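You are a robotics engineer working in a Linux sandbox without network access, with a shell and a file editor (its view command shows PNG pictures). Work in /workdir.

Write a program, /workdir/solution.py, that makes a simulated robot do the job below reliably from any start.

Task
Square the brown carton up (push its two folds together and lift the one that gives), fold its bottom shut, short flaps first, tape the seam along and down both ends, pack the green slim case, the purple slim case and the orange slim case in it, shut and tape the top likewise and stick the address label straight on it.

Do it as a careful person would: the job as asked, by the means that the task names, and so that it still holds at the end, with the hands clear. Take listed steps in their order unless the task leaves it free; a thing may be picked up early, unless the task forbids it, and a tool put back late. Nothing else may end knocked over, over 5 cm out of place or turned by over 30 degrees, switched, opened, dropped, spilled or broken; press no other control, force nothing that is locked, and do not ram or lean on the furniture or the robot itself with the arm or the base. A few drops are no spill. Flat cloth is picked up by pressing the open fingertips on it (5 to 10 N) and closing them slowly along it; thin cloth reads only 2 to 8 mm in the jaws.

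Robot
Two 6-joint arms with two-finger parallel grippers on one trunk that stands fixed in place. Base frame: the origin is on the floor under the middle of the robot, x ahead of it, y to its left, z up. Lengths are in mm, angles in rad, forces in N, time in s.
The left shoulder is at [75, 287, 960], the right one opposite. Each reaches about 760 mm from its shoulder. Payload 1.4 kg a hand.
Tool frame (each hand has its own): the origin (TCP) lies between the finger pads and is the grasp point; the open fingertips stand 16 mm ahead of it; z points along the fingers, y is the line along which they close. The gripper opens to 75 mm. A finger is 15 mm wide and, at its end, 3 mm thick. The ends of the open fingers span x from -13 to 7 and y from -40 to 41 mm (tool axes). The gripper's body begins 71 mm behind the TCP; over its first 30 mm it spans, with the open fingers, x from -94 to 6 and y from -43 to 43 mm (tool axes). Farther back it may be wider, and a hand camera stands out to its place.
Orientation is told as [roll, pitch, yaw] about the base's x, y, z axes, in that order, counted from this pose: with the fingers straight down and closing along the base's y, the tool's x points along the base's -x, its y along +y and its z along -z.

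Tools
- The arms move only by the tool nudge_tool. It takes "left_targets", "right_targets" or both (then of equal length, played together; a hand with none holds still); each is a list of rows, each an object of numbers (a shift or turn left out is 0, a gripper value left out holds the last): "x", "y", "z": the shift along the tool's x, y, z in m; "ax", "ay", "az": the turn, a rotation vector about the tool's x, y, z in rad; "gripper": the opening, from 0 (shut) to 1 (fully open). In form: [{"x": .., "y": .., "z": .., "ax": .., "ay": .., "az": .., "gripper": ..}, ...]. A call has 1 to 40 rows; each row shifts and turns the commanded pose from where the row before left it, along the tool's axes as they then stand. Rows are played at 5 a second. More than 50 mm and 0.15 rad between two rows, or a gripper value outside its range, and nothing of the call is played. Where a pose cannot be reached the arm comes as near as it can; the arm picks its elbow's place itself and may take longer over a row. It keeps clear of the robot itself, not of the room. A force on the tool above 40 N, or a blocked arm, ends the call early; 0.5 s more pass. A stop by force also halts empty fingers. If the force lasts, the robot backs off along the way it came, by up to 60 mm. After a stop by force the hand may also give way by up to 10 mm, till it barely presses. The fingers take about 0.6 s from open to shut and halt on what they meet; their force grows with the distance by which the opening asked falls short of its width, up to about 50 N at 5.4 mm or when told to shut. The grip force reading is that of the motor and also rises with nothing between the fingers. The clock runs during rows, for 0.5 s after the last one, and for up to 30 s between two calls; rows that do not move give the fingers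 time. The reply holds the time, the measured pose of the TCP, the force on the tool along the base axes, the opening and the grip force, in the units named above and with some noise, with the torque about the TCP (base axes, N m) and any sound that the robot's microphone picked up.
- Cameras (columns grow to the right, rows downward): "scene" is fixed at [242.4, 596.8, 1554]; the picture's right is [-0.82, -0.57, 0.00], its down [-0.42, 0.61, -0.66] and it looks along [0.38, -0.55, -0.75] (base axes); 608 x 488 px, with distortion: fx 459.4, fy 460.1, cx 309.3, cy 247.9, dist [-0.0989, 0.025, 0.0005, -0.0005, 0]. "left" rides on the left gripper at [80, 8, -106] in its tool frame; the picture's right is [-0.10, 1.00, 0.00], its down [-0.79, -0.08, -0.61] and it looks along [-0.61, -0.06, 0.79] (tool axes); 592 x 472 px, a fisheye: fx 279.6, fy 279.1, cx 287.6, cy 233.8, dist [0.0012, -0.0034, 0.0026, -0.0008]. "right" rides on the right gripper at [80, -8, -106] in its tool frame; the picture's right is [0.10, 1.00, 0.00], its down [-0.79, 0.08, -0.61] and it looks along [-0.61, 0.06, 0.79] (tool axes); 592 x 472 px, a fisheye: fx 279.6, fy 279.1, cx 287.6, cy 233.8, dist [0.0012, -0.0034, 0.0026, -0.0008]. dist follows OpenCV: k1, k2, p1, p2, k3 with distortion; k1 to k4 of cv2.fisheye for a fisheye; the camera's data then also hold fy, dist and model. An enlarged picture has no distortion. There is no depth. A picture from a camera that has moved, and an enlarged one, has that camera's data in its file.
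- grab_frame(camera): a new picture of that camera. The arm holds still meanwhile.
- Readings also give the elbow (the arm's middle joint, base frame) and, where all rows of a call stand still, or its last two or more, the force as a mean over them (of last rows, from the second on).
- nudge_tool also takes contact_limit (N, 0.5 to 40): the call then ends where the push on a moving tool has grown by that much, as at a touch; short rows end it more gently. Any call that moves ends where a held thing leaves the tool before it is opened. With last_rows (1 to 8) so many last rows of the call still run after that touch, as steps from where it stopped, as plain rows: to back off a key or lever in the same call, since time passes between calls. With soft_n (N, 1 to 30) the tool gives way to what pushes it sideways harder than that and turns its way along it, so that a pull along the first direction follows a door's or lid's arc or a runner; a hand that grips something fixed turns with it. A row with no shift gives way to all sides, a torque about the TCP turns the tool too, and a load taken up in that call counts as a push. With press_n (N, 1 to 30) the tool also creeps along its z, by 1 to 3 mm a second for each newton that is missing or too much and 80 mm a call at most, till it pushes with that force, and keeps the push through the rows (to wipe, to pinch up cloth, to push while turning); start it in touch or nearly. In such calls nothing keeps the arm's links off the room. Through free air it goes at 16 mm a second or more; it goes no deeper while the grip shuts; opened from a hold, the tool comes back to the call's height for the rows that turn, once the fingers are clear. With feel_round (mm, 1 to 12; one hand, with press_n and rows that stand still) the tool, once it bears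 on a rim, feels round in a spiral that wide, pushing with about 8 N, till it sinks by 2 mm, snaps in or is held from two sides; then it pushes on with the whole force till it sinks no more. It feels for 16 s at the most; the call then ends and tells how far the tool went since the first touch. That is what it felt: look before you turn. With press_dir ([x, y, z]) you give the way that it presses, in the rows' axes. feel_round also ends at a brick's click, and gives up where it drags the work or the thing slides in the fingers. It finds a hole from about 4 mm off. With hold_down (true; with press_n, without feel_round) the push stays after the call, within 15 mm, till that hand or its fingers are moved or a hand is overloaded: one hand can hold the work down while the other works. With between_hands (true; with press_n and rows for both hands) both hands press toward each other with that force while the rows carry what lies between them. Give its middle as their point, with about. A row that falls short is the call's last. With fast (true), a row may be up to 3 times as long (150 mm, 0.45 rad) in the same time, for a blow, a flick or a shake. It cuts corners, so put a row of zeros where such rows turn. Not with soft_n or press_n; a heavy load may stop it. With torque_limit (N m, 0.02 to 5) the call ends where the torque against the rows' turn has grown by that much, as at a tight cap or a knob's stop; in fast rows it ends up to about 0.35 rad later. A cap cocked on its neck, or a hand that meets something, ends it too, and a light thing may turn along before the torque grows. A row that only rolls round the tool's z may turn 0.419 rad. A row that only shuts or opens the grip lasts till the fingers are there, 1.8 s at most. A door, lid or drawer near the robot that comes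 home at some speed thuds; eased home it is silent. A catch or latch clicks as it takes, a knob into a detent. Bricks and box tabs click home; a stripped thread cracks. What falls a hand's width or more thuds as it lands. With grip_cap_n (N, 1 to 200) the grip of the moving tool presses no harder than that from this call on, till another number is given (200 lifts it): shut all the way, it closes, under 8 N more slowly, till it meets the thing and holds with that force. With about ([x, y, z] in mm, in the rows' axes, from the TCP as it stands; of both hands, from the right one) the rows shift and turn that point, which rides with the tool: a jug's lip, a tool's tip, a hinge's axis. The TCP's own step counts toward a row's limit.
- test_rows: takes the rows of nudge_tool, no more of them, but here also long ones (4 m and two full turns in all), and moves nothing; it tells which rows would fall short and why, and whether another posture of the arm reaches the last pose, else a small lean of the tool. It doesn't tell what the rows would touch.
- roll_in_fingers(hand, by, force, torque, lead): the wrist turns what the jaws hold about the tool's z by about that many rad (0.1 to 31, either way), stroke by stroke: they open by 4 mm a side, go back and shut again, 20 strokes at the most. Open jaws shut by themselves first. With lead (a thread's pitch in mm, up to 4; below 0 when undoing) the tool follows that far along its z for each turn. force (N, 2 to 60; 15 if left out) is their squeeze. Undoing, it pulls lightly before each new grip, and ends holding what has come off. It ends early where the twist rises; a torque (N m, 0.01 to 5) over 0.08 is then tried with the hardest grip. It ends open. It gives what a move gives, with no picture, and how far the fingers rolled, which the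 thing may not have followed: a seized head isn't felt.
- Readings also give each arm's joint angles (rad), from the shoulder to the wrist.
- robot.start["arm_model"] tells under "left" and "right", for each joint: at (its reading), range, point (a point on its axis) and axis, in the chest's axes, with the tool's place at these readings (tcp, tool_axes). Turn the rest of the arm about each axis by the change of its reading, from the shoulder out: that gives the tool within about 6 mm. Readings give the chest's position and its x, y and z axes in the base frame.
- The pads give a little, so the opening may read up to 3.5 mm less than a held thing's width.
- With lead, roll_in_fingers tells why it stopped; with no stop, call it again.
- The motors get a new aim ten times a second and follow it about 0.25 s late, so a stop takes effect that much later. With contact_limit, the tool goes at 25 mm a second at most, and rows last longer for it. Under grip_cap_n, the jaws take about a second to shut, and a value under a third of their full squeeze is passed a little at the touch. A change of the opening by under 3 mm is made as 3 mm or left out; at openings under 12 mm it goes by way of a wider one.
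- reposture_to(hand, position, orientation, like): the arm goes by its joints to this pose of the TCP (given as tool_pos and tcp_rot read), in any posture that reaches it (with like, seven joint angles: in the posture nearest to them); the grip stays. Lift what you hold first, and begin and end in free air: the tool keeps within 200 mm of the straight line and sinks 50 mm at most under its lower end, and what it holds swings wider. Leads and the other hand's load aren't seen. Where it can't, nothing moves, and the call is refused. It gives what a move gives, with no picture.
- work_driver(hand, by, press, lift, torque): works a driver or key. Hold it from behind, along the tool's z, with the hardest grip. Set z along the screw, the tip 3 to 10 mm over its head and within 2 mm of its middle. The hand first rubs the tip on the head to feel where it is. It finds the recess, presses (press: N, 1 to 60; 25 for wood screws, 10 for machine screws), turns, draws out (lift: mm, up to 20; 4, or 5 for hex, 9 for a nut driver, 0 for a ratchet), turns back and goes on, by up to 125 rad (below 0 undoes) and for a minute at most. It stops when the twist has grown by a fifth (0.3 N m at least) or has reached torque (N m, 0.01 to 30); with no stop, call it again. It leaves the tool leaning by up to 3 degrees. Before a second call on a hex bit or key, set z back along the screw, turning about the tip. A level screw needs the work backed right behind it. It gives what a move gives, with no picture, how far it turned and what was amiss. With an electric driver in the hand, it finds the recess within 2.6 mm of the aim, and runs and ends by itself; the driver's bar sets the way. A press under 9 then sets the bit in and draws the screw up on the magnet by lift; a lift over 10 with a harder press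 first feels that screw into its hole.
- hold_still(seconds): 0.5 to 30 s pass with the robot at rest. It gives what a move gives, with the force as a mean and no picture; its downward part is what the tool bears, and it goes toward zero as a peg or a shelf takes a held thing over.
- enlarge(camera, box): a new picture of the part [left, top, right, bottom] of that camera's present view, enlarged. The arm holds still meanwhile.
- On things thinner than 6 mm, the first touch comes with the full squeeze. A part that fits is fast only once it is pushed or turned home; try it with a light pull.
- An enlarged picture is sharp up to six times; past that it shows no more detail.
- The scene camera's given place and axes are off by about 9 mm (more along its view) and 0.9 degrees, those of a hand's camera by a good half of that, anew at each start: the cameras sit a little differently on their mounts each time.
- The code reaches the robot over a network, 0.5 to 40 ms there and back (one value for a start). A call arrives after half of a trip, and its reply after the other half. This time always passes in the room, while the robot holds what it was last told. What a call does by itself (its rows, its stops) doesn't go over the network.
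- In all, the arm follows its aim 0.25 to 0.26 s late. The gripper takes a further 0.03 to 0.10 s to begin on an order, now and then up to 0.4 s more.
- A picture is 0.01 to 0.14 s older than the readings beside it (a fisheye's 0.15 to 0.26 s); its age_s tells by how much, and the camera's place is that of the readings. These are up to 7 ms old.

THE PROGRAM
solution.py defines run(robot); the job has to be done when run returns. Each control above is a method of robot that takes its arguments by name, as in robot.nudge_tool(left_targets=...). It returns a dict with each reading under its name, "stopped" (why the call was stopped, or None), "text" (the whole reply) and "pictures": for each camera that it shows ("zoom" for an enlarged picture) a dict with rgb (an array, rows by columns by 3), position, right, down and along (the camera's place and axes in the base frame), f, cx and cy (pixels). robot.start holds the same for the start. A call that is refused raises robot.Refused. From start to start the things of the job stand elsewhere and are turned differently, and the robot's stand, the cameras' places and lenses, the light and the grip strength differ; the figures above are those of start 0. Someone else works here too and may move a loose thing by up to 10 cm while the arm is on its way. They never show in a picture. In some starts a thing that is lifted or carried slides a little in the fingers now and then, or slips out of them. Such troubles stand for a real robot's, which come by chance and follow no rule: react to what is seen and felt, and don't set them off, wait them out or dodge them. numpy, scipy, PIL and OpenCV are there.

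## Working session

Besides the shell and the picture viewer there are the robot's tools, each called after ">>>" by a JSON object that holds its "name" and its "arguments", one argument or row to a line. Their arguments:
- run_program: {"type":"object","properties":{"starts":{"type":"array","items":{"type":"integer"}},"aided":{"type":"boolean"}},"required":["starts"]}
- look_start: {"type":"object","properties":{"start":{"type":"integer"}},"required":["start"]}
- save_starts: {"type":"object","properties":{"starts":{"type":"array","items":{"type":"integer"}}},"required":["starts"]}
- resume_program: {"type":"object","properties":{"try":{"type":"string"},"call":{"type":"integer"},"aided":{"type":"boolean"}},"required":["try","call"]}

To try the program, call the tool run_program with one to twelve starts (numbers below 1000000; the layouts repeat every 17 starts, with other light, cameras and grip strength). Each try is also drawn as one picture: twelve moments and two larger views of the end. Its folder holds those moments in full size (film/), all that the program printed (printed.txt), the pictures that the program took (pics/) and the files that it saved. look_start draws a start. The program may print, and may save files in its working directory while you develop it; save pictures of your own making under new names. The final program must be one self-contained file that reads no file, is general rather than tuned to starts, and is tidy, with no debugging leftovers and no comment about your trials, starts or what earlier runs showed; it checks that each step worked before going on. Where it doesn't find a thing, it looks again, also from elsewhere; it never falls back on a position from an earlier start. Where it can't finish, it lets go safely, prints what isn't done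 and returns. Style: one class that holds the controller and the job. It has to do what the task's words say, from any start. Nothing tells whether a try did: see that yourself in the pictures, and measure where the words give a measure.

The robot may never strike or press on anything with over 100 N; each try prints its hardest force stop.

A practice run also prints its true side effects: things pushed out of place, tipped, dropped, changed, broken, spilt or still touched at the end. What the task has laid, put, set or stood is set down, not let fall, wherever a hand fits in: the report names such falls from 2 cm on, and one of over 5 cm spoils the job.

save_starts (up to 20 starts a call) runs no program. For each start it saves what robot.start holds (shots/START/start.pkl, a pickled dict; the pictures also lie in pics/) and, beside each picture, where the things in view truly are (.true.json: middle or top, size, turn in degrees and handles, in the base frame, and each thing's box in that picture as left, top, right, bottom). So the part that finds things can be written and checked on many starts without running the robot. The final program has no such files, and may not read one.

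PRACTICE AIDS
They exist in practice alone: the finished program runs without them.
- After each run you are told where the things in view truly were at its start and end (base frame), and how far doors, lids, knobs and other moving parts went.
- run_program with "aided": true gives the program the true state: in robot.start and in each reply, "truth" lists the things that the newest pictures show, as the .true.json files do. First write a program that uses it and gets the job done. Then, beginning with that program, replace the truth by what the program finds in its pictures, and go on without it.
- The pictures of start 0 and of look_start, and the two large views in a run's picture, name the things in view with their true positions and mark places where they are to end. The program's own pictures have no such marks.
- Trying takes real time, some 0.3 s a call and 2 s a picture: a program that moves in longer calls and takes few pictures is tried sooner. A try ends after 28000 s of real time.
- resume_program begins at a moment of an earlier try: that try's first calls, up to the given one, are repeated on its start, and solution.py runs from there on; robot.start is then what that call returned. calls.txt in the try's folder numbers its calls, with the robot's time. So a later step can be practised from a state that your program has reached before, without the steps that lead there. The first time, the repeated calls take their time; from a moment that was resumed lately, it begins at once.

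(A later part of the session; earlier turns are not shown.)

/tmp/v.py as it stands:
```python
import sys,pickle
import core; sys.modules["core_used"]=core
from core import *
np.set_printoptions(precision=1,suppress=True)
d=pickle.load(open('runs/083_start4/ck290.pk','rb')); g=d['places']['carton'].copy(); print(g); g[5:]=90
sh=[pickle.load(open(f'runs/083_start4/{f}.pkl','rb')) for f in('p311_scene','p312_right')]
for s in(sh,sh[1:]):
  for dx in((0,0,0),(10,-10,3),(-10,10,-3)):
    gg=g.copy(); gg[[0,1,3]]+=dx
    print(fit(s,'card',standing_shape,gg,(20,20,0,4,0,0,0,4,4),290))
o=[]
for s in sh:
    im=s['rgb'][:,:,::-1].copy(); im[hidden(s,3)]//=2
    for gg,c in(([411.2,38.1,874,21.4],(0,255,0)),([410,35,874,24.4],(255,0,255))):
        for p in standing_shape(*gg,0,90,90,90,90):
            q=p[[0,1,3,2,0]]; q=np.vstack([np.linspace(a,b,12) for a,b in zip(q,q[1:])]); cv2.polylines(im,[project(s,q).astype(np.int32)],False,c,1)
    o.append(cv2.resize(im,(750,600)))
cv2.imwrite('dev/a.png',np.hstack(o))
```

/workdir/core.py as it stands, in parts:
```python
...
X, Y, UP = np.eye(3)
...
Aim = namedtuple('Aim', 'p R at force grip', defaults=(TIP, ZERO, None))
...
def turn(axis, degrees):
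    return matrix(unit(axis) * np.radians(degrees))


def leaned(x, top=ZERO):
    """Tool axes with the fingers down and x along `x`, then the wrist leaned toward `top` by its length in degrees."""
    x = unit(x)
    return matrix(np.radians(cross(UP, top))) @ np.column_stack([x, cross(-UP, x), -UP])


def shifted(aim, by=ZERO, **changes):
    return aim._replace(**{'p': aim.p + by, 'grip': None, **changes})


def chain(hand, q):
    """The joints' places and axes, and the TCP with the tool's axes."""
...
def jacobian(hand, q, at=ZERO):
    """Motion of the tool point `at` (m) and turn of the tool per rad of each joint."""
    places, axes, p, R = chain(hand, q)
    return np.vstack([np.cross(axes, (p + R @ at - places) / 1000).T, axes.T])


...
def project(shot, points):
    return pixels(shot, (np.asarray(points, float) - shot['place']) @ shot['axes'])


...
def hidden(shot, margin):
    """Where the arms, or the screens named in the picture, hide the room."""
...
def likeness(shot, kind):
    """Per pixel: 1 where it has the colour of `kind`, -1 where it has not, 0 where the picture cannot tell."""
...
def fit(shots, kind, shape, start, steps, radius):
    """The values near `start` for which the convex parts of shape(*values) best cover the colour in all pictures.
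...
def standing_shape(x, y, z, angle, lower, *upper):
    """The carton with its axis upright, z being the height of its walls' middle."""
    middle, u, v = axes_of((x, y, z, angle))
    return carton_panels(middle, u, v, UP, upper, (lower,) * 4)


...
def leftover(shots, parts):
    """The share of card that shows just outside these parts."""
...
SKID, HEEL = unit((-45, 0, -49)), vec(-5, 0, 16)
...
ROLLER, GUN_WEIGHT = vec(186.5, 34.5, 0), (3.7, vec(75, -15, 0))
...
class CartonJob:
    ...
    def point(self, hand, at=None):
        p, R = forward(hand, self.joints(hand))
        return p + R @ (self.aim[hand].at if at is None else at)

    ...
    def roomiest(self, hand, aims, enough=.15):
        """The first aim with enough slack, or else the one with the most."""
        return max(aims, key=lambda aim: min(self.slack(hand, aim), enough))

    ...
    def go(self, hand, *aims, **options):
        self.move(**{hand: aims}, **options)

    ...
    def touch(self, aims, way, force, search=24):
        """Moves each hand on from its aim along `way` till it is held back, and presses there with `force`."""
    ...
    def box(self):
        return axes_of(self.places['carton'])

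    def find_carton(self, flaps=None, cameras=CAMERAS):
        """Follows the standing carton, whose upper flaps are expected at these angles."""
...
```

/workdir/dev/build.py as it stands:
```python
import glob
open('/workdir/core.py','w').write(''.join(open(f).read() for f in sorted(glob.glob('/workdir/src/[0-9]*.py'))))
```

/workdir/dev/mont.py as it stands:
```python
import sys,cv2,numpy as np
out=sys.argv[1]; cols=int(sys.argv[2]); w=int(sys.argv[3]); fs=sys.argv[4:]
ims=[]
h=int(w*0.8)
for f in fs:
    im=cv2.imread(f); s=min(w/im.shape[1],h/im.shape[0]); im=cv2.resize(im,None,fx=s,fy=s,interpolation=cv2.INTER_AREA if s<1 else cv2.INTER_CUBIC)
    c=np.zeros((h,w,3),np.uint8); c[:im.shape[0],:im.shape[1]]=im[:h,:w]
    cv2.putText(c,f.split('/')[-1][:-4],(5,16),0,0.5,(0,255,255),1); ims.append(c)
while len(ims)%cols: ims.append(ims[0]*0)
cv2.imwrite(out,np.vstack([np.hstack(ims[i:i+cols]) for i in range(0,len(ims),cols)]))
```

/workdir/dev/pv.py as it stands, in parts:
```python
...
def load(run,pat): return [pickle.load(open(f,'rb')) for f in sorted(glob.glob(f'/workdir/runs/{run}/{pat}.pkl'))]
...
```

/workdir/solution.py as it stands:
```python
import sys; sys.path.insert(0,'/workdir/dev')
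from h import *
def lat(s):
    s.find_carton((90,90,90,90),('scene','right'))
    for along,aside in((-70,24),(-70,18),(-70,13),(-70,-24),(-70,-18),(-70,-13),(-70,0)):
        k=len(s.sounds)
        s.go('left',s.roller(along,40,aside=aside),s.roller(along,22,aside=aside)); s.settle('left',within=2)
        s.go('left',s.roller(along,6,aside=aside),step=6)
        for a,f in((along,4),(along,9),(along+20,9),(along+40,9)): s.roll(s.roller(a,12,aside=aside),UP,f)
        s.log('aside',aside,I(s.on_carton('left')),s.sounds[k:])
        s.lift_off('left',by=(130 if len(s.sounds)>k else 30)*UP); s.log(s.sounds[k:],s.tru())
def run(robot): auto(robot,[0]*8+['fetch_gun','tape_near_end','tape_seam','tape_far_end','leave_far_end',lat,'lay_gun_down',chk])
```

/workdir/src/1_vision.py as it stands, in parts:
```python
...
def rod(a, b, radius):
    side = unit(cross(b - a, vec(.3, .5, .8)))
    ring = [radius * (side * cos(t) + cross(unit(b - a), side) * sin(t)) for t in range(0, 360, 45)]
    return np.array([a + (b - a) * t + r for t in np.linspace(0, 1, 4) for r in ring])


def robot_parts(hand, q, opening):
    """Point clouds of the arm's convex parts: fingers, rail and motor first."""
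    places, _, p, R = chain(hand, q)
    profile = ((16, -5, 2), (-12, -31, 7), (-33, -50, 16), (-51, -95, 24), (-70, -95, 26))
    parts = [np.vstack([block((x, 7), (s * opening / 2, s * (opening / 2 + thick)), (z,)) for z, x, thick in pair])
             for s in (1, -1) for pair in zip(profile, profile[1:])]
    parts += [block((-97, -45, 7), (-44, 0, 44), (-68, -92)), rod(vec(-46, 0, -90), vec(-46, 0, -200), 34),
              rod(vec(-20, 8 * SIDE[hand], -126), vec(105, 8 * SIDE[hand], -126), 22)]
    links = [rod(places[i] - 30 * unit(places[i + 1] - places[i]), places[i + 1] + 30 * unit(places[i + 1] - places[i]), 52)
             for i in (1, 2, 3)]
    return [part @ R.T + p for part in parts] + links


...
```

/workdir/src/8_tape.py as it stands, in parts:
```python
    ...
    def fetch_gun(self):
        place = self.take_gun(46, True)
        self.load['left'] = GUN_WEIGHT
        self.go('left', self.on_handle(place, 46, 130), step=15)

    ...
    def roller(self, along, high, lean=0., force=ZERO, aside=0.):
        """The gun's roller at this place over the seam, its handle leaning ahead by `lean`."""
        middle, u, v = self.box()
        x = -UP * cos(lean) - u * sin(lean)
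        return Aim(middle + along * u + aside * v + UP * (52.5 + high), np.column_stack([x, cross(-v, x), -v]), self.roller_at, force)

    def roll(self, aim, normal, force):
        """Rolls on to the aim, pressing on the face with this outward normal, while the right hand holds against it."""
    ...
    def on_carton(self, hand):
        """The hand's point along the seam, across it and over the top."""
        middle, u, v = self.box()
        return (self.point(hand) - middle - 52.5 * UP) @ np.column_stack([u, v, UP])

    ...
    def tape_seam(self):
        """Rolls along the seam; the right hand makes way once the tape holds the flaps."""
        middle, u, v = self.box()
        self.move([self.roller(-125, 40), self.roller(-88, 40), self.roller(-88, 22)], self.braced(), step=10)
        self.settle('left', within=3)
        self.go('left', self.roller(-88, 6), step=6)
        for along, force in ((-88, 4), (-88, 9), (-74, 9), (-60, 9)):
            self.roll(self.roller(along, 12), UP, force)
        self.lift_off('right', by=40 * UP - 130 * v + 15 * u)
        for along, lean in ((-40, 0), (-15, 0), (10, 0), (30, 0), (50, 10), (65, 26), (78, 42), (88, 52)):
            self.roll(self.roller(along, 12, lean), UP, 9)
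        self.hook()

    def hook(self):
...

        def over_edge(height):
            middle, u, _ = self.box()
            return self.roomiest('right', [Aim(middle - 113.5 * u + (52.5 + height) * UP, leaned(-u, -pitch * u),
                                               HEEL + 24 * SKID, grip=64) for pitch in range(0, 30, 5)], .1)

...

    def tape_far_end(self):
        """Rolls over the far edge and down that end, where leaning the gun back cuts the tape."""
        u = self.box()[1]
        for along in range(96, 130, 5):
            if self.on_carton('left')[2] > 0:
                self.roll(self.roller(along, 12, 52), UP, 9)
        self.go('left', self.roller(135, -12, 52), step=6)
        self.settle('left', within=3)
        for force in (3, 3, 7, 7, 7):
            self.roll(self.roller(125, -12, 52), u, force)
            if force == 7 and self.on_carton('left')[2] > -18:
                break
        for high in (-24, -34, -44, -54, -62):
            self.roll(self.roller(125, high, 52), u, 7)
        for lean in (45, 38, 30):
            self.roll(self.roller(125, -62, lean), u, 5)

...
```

View /workdir/dev/a.png

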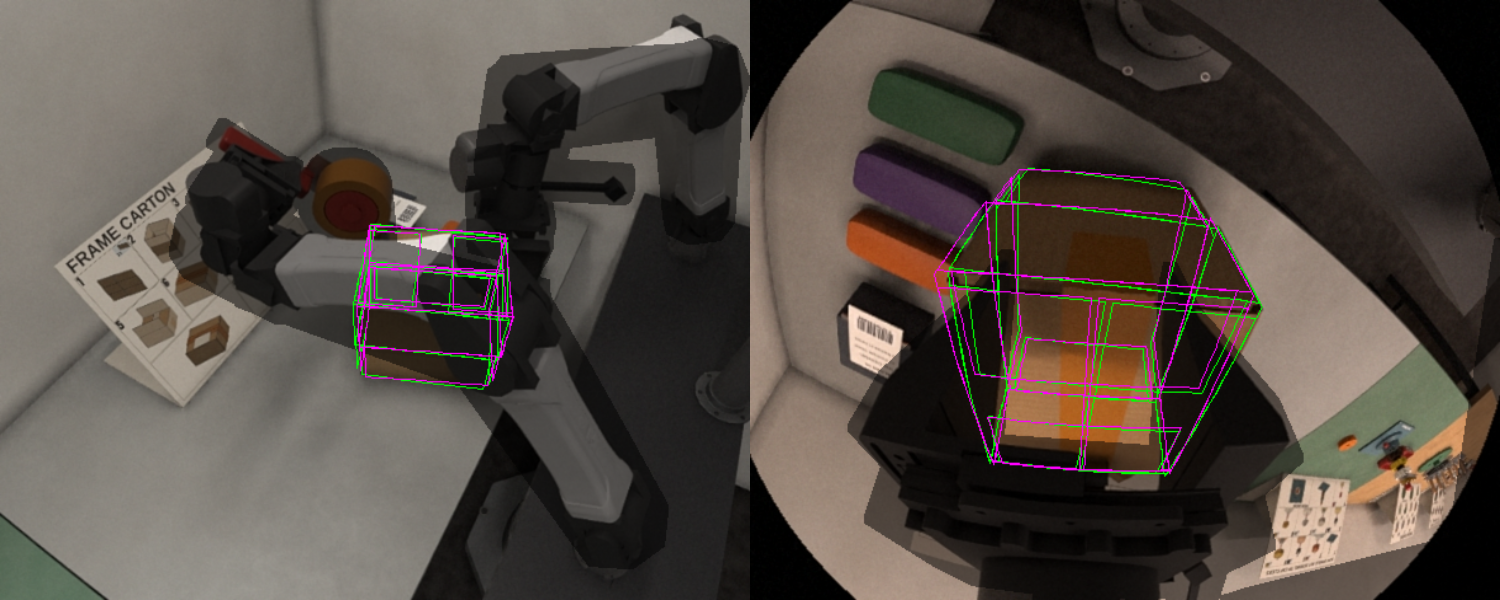

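```bash
cd /workdir; python3 - <<'E'
p='src/1_vision.py'; s=open(p).read()
s=s.replace("places, _, p, R = chain(hand, q)\n    profile","places, axes, p, R = chain(hand, q)\n    profile")
s=s.replace("""             for i in (1, 2, 3)]
    return""","""             for i in (1, 2, 3)]
    links.append(rod(places[2] + turn(axes[2], -35) @ (places[3] - places[2]) * .32, places[3], 42))
    return""")
open(p,'w').write(s)
p='src/8_tape.py'; s=open(p).read()
a=s.index("        def over_edge(height)"); b=s.index("    def tape_far_end")
s=s[:a]+'''        def over_edge(height, grip):
            middle, u, _ = self.box()
            return self.roomiest('right', [Aim(middle - 113.5 * u + (52.5 + height) * UP, leaned(-u, -pitch * u),
                                               HEEL + 24 * SKID, grip=grip) for pitch in range(0, 30, 5)], .1)

        self.go('right', shifted(over_edge(60, 0), -70 * self.box()[2]), over_edge(60, 0), rest=2)
        self.find_carton((90, 90, 90, 90), ('scene', 'right'))
        self.go('right', over_edge(40, 64), over_edge(15, 64), step=12)
        self.touch({'right': over_edge(10, 64)}, -UP, 6, 34)

'''+s[b:]
s=s.replace("""        for along, force in ((-88, 4), (-88, 9), (-74, 9), (-60, 9)):
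            self.roll(self.roller(along, 12), UP, force)
""","""        for along, force in ((-88, 4), (-88, 9), (-74, 9), (-60, 9)):
            self.roll(self.roller(along, 12), UP, force)
        self.roller_at = self.roller_at + X * np.clip(self.on_carton('left')[2] - 12, -12, 12)
        self.aim['left'] = self.aim['left']._replace(p=self.point('left', self.roller_at), at=self.roller_at)
""")
s=s.replace("        self.load['left'] = GUN_WEIGHT\n","        self.load['left'], self.roller_at = GUN_WEIGHT, ROLLER\n")
open(p,'w').write(s)
E
python3 dev/build.py; dev/py /tmp/v.py
```

```text
[412.5  28.1 874.   24.4   0.   90.   90.   90.   85. ]
(array([412.5,  38.1, 874. ,  21.4,   0. ,  90. ,  90. ,  90. ,  90. ]), np.float32(0.900957))
(array([411.9,  36.9, 874. ,  20.9,   0. ,  90. ,  90. ,  90. ,  90. ]), np.float32(0.90306896))
(array([411.9,  37.5, 874. ,  21.4,   0. ,  90. ,  90. ,  90. ,  90. ]), np.float32(0.8988269))
(array([411.2,  40.6, 874. ,  23.1,   0. ,  90. ,  90. ,  90. ,  90. ]), np.float32(0.99001956))
(array([412.5,  38.1, 874. ,  21. ,   0. ,  90. ,  90. ,  90. ,  90. ]), np.float32(0.99502033))
(array([411.9,  38.1, 874. ,  21.4,   0. ,  90. ,  90. ,  90. ,  90. ]), np.float32(0.9902808))
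```

>>> {"name": "resume_program", "arguments": {
  "try": "079_start4",
  "call": 264,
  "aided": true
}}

```text
start 4: the program ran to its end; ended at 497 s after 48 calls; force stops 0; side effects: parcel gun is still touched; picture: runs/084_start4/film.png
truly, at the start (base frame, mm): brown carton middle [435.0, 235.0, 742.0], turned -90.0 degrees; green slim case middle [317.0, -175.0, 759.0], turned -90.0 degrees; brown carton inside top [390.0, 235.0, 828.0], turned -90.0 degrees; purple slim case middle [401.0, -175.0, 759.0], turned -90.0 degrees; orange slim case middle [485.0, -175.0, 759.0], turned -90.0 degrees; address label middle [605.0, -180.0, 815.0], turned -90.0 degrees; brown carton right bottom flap middle [345.0, 40.0, 745.0], turned to -0.0 degrees (shut 90.0, open 0.0); brown carton back bottom flap middle [341.0, 65.0, 752.0], turned to 0.0 degrees (shut 90.0, open 0.0); brown carton back wall middle [435.0, 65.0, 752.0], turned to 178.0 degrees (shut 90.0, open 0.0); brown carton front bottom flap middle [341.0, 235.0, 742.0], turned to 0.0 degrees (shut 90.0, open 0.0); brown carton left bottom flap middle [345.0, 260.0, 749.0], turned to 0.0 degrees (shut 90.0, open 0.0); brown carton back top flap middle [529.0, 65.0, 752.0], turned to 0.0 degrees (shut 90.0, open 0.0); brown carton left wall middle [435.0, 260.0, 749.0], turned to 2.0 degrees (shut 90.0, open 0.0); label feeder middle [631.0, -180.0, 777.0], turned -90.0 degrees; brown carton front top flap middle [529.0, 235.0, 742.0], turned to 0.0 degrees (shut 90.0, open 0.0); brown carton left top flap middle [525.0, 260.0, 749.0], turned to 0.0 degrees (shut 90.0, open 0.0)
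truly, at the end (base frame, mm): brown carton middle [379.0, 119.0, 876.0], turned -157.0 degrees; green slim case middle [317.0, -175.0, 759.0], turned -90.0 degrees; purple slim case middle [401.0, -175.0, 759.0], turned -90.0 degrees; orange slim case middle [485.0, -175.0, 759.0], turned -90.0 degrees; address label middle [605.0, -180.0, 815.0], turned -90.0 degrees; red tape gun middle [565.0, 103.0, 1068.0], turned -152.0 degrees; brown carton right bottom flap middle [349.0, 12.0, 923.0], turned to 90.0 degrees (shut 90.0, open 0.0); brown carton right wall middle [309.0, -5.0, 876.0], turned to 89.8 degrees (shut 90.0, open 0.0); brown carton back bottom flap middle [429.0, -1.0, 927.0], turned to 89.9 degrees (shut 90.0, open 0.0); brown carton front bottom flap middle [395.0, 79.0, 927.0], turned to 90.3 degrees (shut 90.0, open 0.0); brown carton back wall middle [446.0, -41.0, 876.0], turned to 90.2 degrees (shut 90.0, open 0.0); brown carton right top flap middle [310.0, -4.0, 786.0], turned to 1.2 degrees (shut 90.0, open 0.0); brown carton left wall middle [515.0, 82.0, 876.0], turned to 89.8 degrees (shut 90.0, open 0.0); brown carton front top flap middle [380.0, 116.0, 783.0], turned to 4.4 degrees (shut 90.0, open 0.0); brown carton left top flap middle [515.0, 82.0, 786.0], turned to 0.0 degrees (shut 90.0, open 0.0); leaflet middle [804.0, 150.0, 873.0], turned -90.0 degrees
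truly, parts that move: brown carton right bottom flap turns from 90 (shut) to 0 (open) degrees: -0 at the start, -0 to 90 on the way, 90 at the end; brown carton back bottom flap turns from 90 (shut) to 0 (open) degrees: 0 at the start, 0 to 89.9 on the way, 89.9 at the end; brown carton back wall turns from 90 (shut) to 0 (open) degrees: 178 at the start, 90.2 to 178 on the way, 90.2 at the end; brown carton front bottom flap turns from 90 (shut) to 0 (open) degrees: 0 at the start, 0 to 90.3 on the way, 90.3 at the end; brown carton left bottom flap turns from 90 (shut) to 0 (open) degrees: 0 at the start, 0 to 90 on the way, 90 at the end; brown carton back top flap turns from 90 (shut) to 0 (open) degrees: 0 at the start, 0 to 0 on the way, 0 at the end; brown carton left wall turns from 90 (shut) to 0 (open) degrees: 2 at the start, 2 to 89.8 on the way, 89.8 at the end; brown carton front top flap turns from 90 (shut) to 0 (open) degrees: 0 at the start, 0 to 4.4 on the way, 4.4 at the end
EXC RuntimeError('the carton does not stand as it should')
```

```bash
cd /workdir; dev/L; dev/T 084 300 | grep -v "^#.* roll \|>> heard" | grep -v " lat \|lift_off" | head -70 | cut -c1-120
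```

```text
--- 084_start4
resumed ('079_start4', 264) 1.00
CK 276 fetch_gun TRUE [415,33,876,23] B l90 r90 f90 b84 sq90 T l0 r1 f0 b1 t442
CK 290 tape_near_end TRUE [415,33,876,23] B l90 r90 f90 b84 sq90 T l0 r1 f1 b1 t463
follow standing_shape None q0.80 l0.000 TRUE [412,39,876,23] B l90 r90 f90 b90 sq90 T l0 r1 f4 b1
EXC RuntimeError('the carton does not stand as it should') ['main:90', 'tape_seam:1226', 'hook:1237', 'find_carton:1029', 'require:505']
    roll [-67,-3,18] [0,1,-8] [10,37,1] ['rip']
    roll [-41,0,12] [0,1,-9] [26,-93,45] ['rip']
    roll [-16,1,12] [1,1,-9] [26,-93,45] ['rip']
    roll [11,0,11] [1,1,-9] [26,-93,45] ['rip']
    roll [33,-1,11] [0,1,-8] [26,-93,44] ['rip']
    roll [55,2,10] [0,0,-9] [26,-93,44] ['rip']
    roll [57,0,10] [1,1,-9] [26,-93,44] []
    roll [74,3,9] [1,0,-9] [26,-94,45] ['rip']
    roll [86,2,10] [1,0,-9] [26,-94,45] []
#310 hook r p[307,-18,987] e[-2,1,1] r[0,0,0] F[0,0,0] g0 m0.15
== EXC RuntimeError('the carton does not stand as it should') ['main:90', 'tape_seam:1226', 'hook:1237', 'find_carton:10
```

```bash
cd /workdir; cat > dev/ov.py <<'E'
"""ov.py run 'x,y,z,a,lower,f,n,l,r' pics... : fit + overlay"""
import sys,pickle,glob
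import core; sys.modules["core_used"]=core
from core import *
np.set_printoptions(precision=1,suppress=True)
g=np.array(eval(sys.argv[2]),float)
sh=[pickle.load(open(glob.glob(f'/workdir/runs/{sys.argv[1]}*/p{f}*.pkl')[0],'rb')) for f in sys.argv[3:]]
for s in [[x] for x in sh]+[sh]:
    r=fit(s,'card',standing_shape,g,(20,20,0,4,0,0,0,4,4),290); print([x['camera'] for x in s],r,leftover(s,standing_shape(*r[0])))
o=[]
for s in sh:
    im=s['rgb'][:,:,::-1].copy(); im[hidden(s,3)]//=2; im[(likeness(s,'card')<-.5)&(np.indices(im.shape[:2]).sum(0)%6==0)]=(255,0,0)
    for p in standing_shape(*r[0]):
        q=p[[0,1,3,2,0]]; q=np.vstack([np.linspace(a,b,12) for a,b in zip(q,q[1:])]); cv2.polylines(im,[project(s,q).astype(np.int32)],False,(0,255,0),1)
    o.append(cv2.resize(im,(600,480)))
cv2.imwrite('/workdir/dev/a.png',np.hstack(o))
E
dev/py dev/ov.py 084 412,28,874,24.4,0,90,90,90,90 311 312
```

```text
['scene'] (array([415.1,  38. , 874. ,  20.4,   0. ,  90. ,  90. ,  90. ,  90. ]), np.float64(-0.14778783260571857)) 0.04471195184866724
['right'] (array([412. ,  39.2, 874. ,  23.4,   0. ,  90. ,  90. ,  90. ,  90. ]), np.float32(0.9872615)) 0.002104860313815538
['scene', 'right'] (array([412.6,  38. , 874. ,  21.8,   0. ,  90. ,  90. ,  90. ,  90. ]), np.float32(0.8013049)) 0.004312497162830814
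```

View /workdir/dev/a.png

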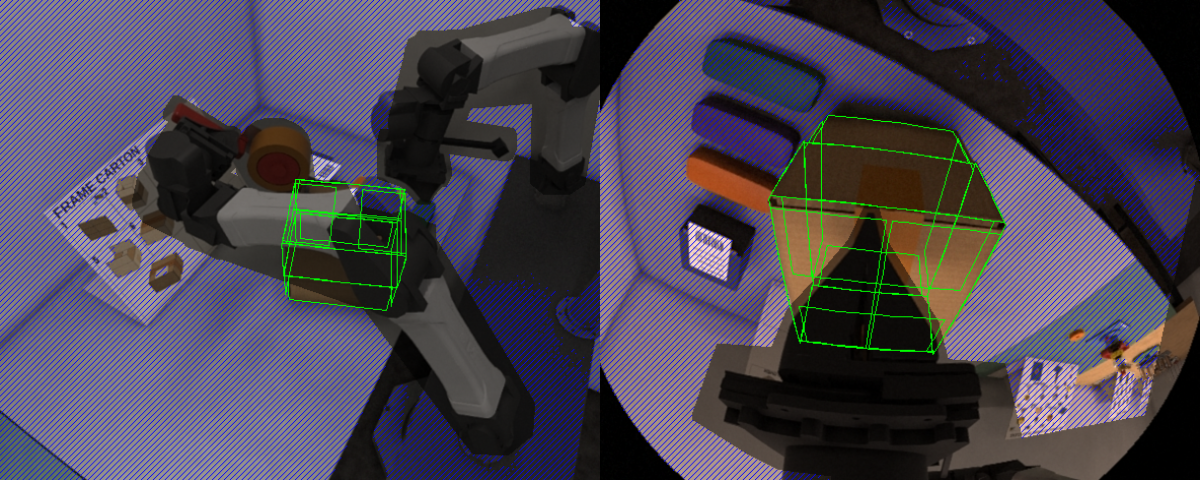

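```bash
cd /workdir; python3 - <<'E'
p='src/1_vision.py'; s=open(p).read()
s=s.replace("""    links.append(rod(places[2] + turn(axes[2], -35) @ (places[3] - places[2]) * .32, places[3], 42))
""","""    bend = places[2] + turn(axes[2], -45) @ (places[3] - places[2]) * .3
    links.append(np.vstack([rod(places[2], bend, 55), rod(bend, places[3], 45)]))
""")
open(p,'w').write(s)
p='src/8_tape.py'; s=open(p).read()
s=s.replace("""        self.find_carton((90, 90, 90, 90), ('scene', 'right'))
        self.go('right', over_edge(40""","""        self.find_carton((90, 90, 90, 90), ('right',))
        self.go('right', over_edge(40""")
open(p,'w').write(s)
E
python3 dev/build.py; dev/py dev/ov.py 084 412,28,874,24.4,0,90,90,90,90 311 312; sed -i "s/s.find_carton((90,90,90,90),('scene','right'))/s.find_carton((90,90,90,90),('right',))/" solution.py
```

```text
['scene'] (array([411.4,  33.6, 874. ,  23.3,   0. ,  90. ,  90. ,  90. ,  90. ]), np.float64(0.1432204508218266)) 0.0
['right'] (array([412. ,  39.2, 874. ,  23.4,   0. ,  90. ,  90. ,  90. ,  90. ]), np.float32(0.9872615)) 0.002104860313815538
['scene', 'right'] (array([412. ,  36.8, 874. ,  21.4,   0. ,  90. ,  90. ,  90. ,  90. ]), np.float32(0.9716258)) 0.002240512117055327
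```

>>> {"name": "resume_program", "arguments": {
  "try": "079_start4",
  "call": 264,
  "aided": true
}}

```text
start 4: the program ran to its end; ended at 659 s after 155 calls; force stops 0; side effects: none; picture: runs/085_start4/film.png
truly, at the start (base frame, mm): brown carton middle [435.0, 235.0, 742.0], turned -90.0 degrees; green slim case middle [317.0, -175.0, 759.0], turned -90.0 degrees; brown carton inside top [390.0, 235.0, 828.0], turned -90.0 degrees; purple slim case middle [401.0, -175.0, 759.0], turned -90.0 degrees; orange slim case middle [485.0, -175.0, 759.0], turned -90.0 degrees; address label middle [605.0, -180.0, 815.0], turned -90.0 degrees; brown carton right bottom flap middle [345.0, 40.0, 745.0], turned to -0.0 degrees (shut 90.0, open 0.0); brown carton back bottom flap middle [341.0, 65.0, 752.0], turned to 0.0 degrees (shut 90.0, open 0.0); brown carton back wall middle [435.0, 65.0, 752.0], turned to 178.0 degrees (shut 90.0, open 0.0); brown carton front bottom flap middle [341.0, 235.0, 742.0], turned to 0.0 degrees (shut 90.0, open 0.0); brown carton left bottom flap middle [345.0, 260.0, 749.0], turned to 0.0 degrees (shut 90.0, open 0.0); brown carton back top flap middle [529.0, 65.0, 752.0], turned to 0.0 degrees (shut 90.0, open 0.0); brown carton left wall middle [435.0, 260.0, 749.0], turned to 2.0 degrees (shut 90.0, open 0.0); label feeder middle [631.0, -180.0, 777.0], turned -90.0 degrees; brown carton front top flap middle [529.0, 235.0, 742.0], turned to 0.0 degrees (shut 90.0, open 0.0); brown carton left top flap middle [525.0, 260.0, 749.0], turned to 0.0 degrees (shut 90.0, open 0.0)
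truly, at the end (base frame, mm): brown carton middle [369.0, 116.0, 876.0], turned -156.0 degrees; green slim case middle [317.0, -175.0, 759.0], turned -90.0 degrees; brown carton inside top [405.0, 37.0, 921.0], turned -156.0 degrees; purple slim case middle [401.0, -175.0, 759.0], turned -90.0 degrees; orange slim case middle [485.0, -175.0, 759.0], turned -90.0 degrees; address label middle [605.0, -180.0, 815.0], turned -90.0 degrees; red tape gun middle [364.0, 431.0, 769.0], turned 99.0 degrees; brown carton right wall middle [302.0, -10.0, 876.0], turned to 89.7 degrees (shut 90.0, open 0.0); brown carton right bottom flap middle [342.0, 8.0, 923.0], turned to 90.0 degrees (shut 90.0, open 0.0); brown carton back bottom flap middle [422.0, -4.0, 927.0], turned to 90.2 degrees (shut 90.0, open 0.0); brown carton back wall middle [440.0, -43.0, 876.0], turned to 90.3 degrees (shut 90.0, open 0.0); brown carton front bottom flap middle [387.0, 76.0, 927.0], turned to 90.3 degrees (shut 90.0, open 0.0); brown carton right top flap middle [303.0, -9.0, 787.0], turned to 1.1 degrees (shut 90.0, open 0.0); brown carton front top flap middle [369.0, 115.0, 783.0], turned to 1.3 degrees (shut 90.0, open 0.0); brown carton back top flap middle [440.0, -42.0, 783.0], turned to 1.0 degrees (shut 90.0, open 0.0); brown carton left bottom flap middle [467.0, 65.0, 923.0], turned to 90.0 degrees (shut 90.0, open 0.0)
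truly, parts that move: brown carton right bottom flap turns from 90 (shut) to 0 (open) degrees: -0 at the start, -0 to 90 on the way, 90 at the end; brown carton back bottom flap turns from 90 (shut) to 0 (open) degrees: 0 at the start, 0 to 90.2 on the way, 90.2 at the end; brown carton back wall turns from 90 (shut) to 0 (open) degrees: 178 at the start, 90.2 to 178 on the way, 90.3 at the end; brown carton front bottom flap turns from 90 (shut) to 0 (open) degrees: 0 at the start, 0 to 90.3 on the way, 90.3 at the end; brown carton left bottom flap turns from 90 (shut) to 0 (open) degrees: 0 at the start, 0 to 90 on the way, 90 at the end; brown carton back top flap turns from 90 (shut) to 0 (open) degrees: 0 at the start, 0 to 1.6 on the way, 1 at the end; brown carton left wall turns from 90 (shut) to 0 (open) degrees: 2 at the start, 2 to 89.8 on the way, 89.7 at the end; brown carton front top flap turns from 90 (shut) to 0 (open) degrees: 0 at the start, 0 to 4.6 on the way, 1.3 at the end
```

```bash
cd /workdir; dev/L; dev/T 085 308 340 | grep -v "^#.* roll \|>> heard" | grep -v " lat \|lift_off" | head -70 | cut -c1-120
```

```text
--- 085_start4
resumed ('079_start4', 264) 1.00
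CK 276 fetch_gun TRUE [415,33,876,23] B l90 r90 f90 b84 sq90 T l0 r1 f0 b1 t443
CK 290 tape_near_end TRUE [415,33,876,23] B l90 r90 f90 b84 sq90 T l0 r1 f1 b1 t463
CK 315 tape_seam TRUE [412,39,876,23] B l90 r90 f90 b90 sq90 T l0 r1 f5 b1 t502
CK 332 tape_far_end TRUE [404,36,876,24] B l90 r90 f90 b90 sq90 T l0 r1 f1 b1 t522
CK 336 leave_far_end TRUE [404,36,876,24] B l90 r90 f90 b90 sq90 T l0 r1 f1 b1 t534
aside 24 [-29,22,17] []
[] TRUE [404,36,876,24] B l90 r90 f90 b90 sq90 T l0 r1 f1 b1
aside 18 [-28,18,17] []
[] TRUE [404,36,876,24] B l90 r90 f90 b90 sq90 T l0 r1 f1 b1
aside 13 [-32,9,18] []
[] TRUE [404,36,876,24] B l90 r90 f90 b90 sq90 T l0 r1 f1 b1
aside -24 [-33,-26,18] []
[] TRUE [405,35,876,24] B l90 r90 f90 b90 sq90 T l0 r1 f1 b2
aside -18 [-27,-19,17] ['heard: rip']
['heard: rip', 'heard: snap'] TRUE [404,37,876,24] B l90 r90 f90 b90 sq90 T l0 r1 f1 b1
aside -13 [-34,-15,17] ['heard: rip', 'heard: rip', 'heard: rip']
['heard: rip', 'heard: rip', 'heard: rip', 'heard: snap'] TRUE [405,36,876,24] B l90 r90 f90 b90 sq90 T l0 r1 f1 b1
aside 0 [-30,-2,23] ['heard: rip', 'heard: rip', 'heard: rip']
['heard: rip', 'heard: rip', 'heard: rip', 'heard: snap'] TRUE [404,36,876,24] B l90 r90 f90 b90 sq90 T l0 r1 f1 b1
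CK 399 lat TRUE [404,36,876,24] B l90 r90 f90 b90 sq90 T l0 r1 f1 b1 t621
CK 405 lay_gun_down TRUE [404,36,876,24] B l90 r90 f90 b90 sq90 T l0 r1 f1 b1 t637
CK 419 chk TRUE [404,36,876,24] B l90 r90 f90 b90 sq90 T l0 r1 f1 b1 t659
#308 hook r p[310,-18,989] e[0,1,2] r[0,0,0] F[0,0,-1] g0 m0.15
follow standing [412,41,874,24,0,90,90,90,90] q0.99 l0.002 TRUE [412,39,876,23] B l90 r90 f90 b90 sq90 T l0 r1 f5 b1
#310 hook r p[307,-4,943] e[-1,1,2] r[0,0,0] F[0,0,-1] g64 m0.19
#311 touch r p[308,-1,935] e[0,3,2] r[1,0,0] F[0,-1,-1] g64 m0.23
#312 touch r p[308,-1,929] e[0,4,2] r[1,0,0] F[0,-1,-1] g64 m0.25
#313 touch r p[307,-2,924] e[-1,2,1] r[0,0,0] F[0,0,0] g64 m0.27
#314 touch r p[307,-3,923] e[-1,2,6] r[0,0,0] F[0,0,-2] g64 m0.28
#315 touch r p[307,-3,923] e[0,2,0] r[1,0,0] F[0,0,-6] g64 m0.26
== CK 315 tape_seam TRUE [412,39,876,23] B l90 r90 f90 b90 sq90 T l0 r1 f5 b1 t502
    roll [96,-4,10] [1,1,-9] [-113,2,-3] ['rip']
    roll [101,-1,9] [1,1,-9] [-113,2,-3] []
    roll [107,2,10] [1,0,-9] [-113,2,-3] []
    roll [136,7,-41] [0,-1,-1] [-114,2,-3] []
#320 tape_far_end l p[533,93,917] e[-2,-1,3] r[0,0,0] F[0,0,0] g22 m0.27
    roll [123,4,-15] [-2,0,1] [-115,1,-3] []
    roll [122,1,-21] [-3,0,3] [-115,0,-2] ['rip']
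    roll [125,-2,-18] [-7,0,4] [-117,0,-2] []
    roll [124,-2,-16] [-7,0,2] [-119,-1,-2] []
    roll [123,-2,-19] [-8,1,-1] [-119,-1,-2] []
    roll [122,0,-41] [-7,0,-1] [-119,-1,-2] ['rip']
    roll [122,1,-54] [-7,0,-1] [-119,-1,-2] ['rip']
    roll [121,1,-64] [-7,0,-1] [-119,-1,-2] []
    roll [119,3,-73] [-5,0,1] [-119,-1,-2] []
    roll [120,2,-67] [-5,-1,3] [-121,-1,-2] ['snap']
    roll [121,0,-57] [-5,-1,1] [-122,-2,-2] []
== CK 332 tape_far_end TRUE [404,36,876,24] B l90 r90 f90 b90 sq90 T l0 r1 f1 b1 t522
#333 leave_far_end l p[573,113,952] e[1,2,-5] r[0,1,0] F[0,0,1] g22 m0.39
#333 leave_far_end r p[302,-9,925] e[-6,-4,2] r[-1,2,1] F[1,0,-7] g64 m0.26
#335 park r p[267,-255,1023] e[2,1,2] r[0,0,0] F[0,0,-1] g0 m0.34
#336 leave_far_end l p[261,137,1004] e[0,-1,7] r[0,-1,0] F[2,-2,-2] g22 m0.52
== CK 336 leave_far_end TRUE [404,36,876,24] B l90 r90 f90 b90 sq90 T l0 r1 f1 b1 t534
follow standing [406,41,874,25,0,90,90,88,89] q0.99 l0.021 TRUE [404,36,876,24] B l90 r90 f90 b90 sq90 T l0 r1 f1 b1
```

```bash
cd /workdir
ls runs/064_start4/ | head -40; ls runs/064_start4/pics | head -30
```

```text
calls.txt
film
film.png
hist.pkl
log.txt
p179_before.pkl
p179_before.png
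p198_left.pkl
p198_left.png
p200_left.pkl
p200_left.png
p202_all.pkl
p202_all.png
p214_all.pkl
p214_all.png
p217_right.pkl
p217_right.png
pics
printed.txt
solution.py
219_zoom.json
219_zoom.png
240_left.json
240_left.png
242_left.json
242_left.png
244_zoom.json
244_zoom.png
257_zoom.json
257_zoom.png
260_right.json
260_right.png
```

```bash
cd /workdir; python3 dev/mont.py dev/a.png 3 500 runs/064_start4/p198_left.png runs/064_start4/p200_left.png runs/085_start4/u1.png
```

```text
(no output)
```

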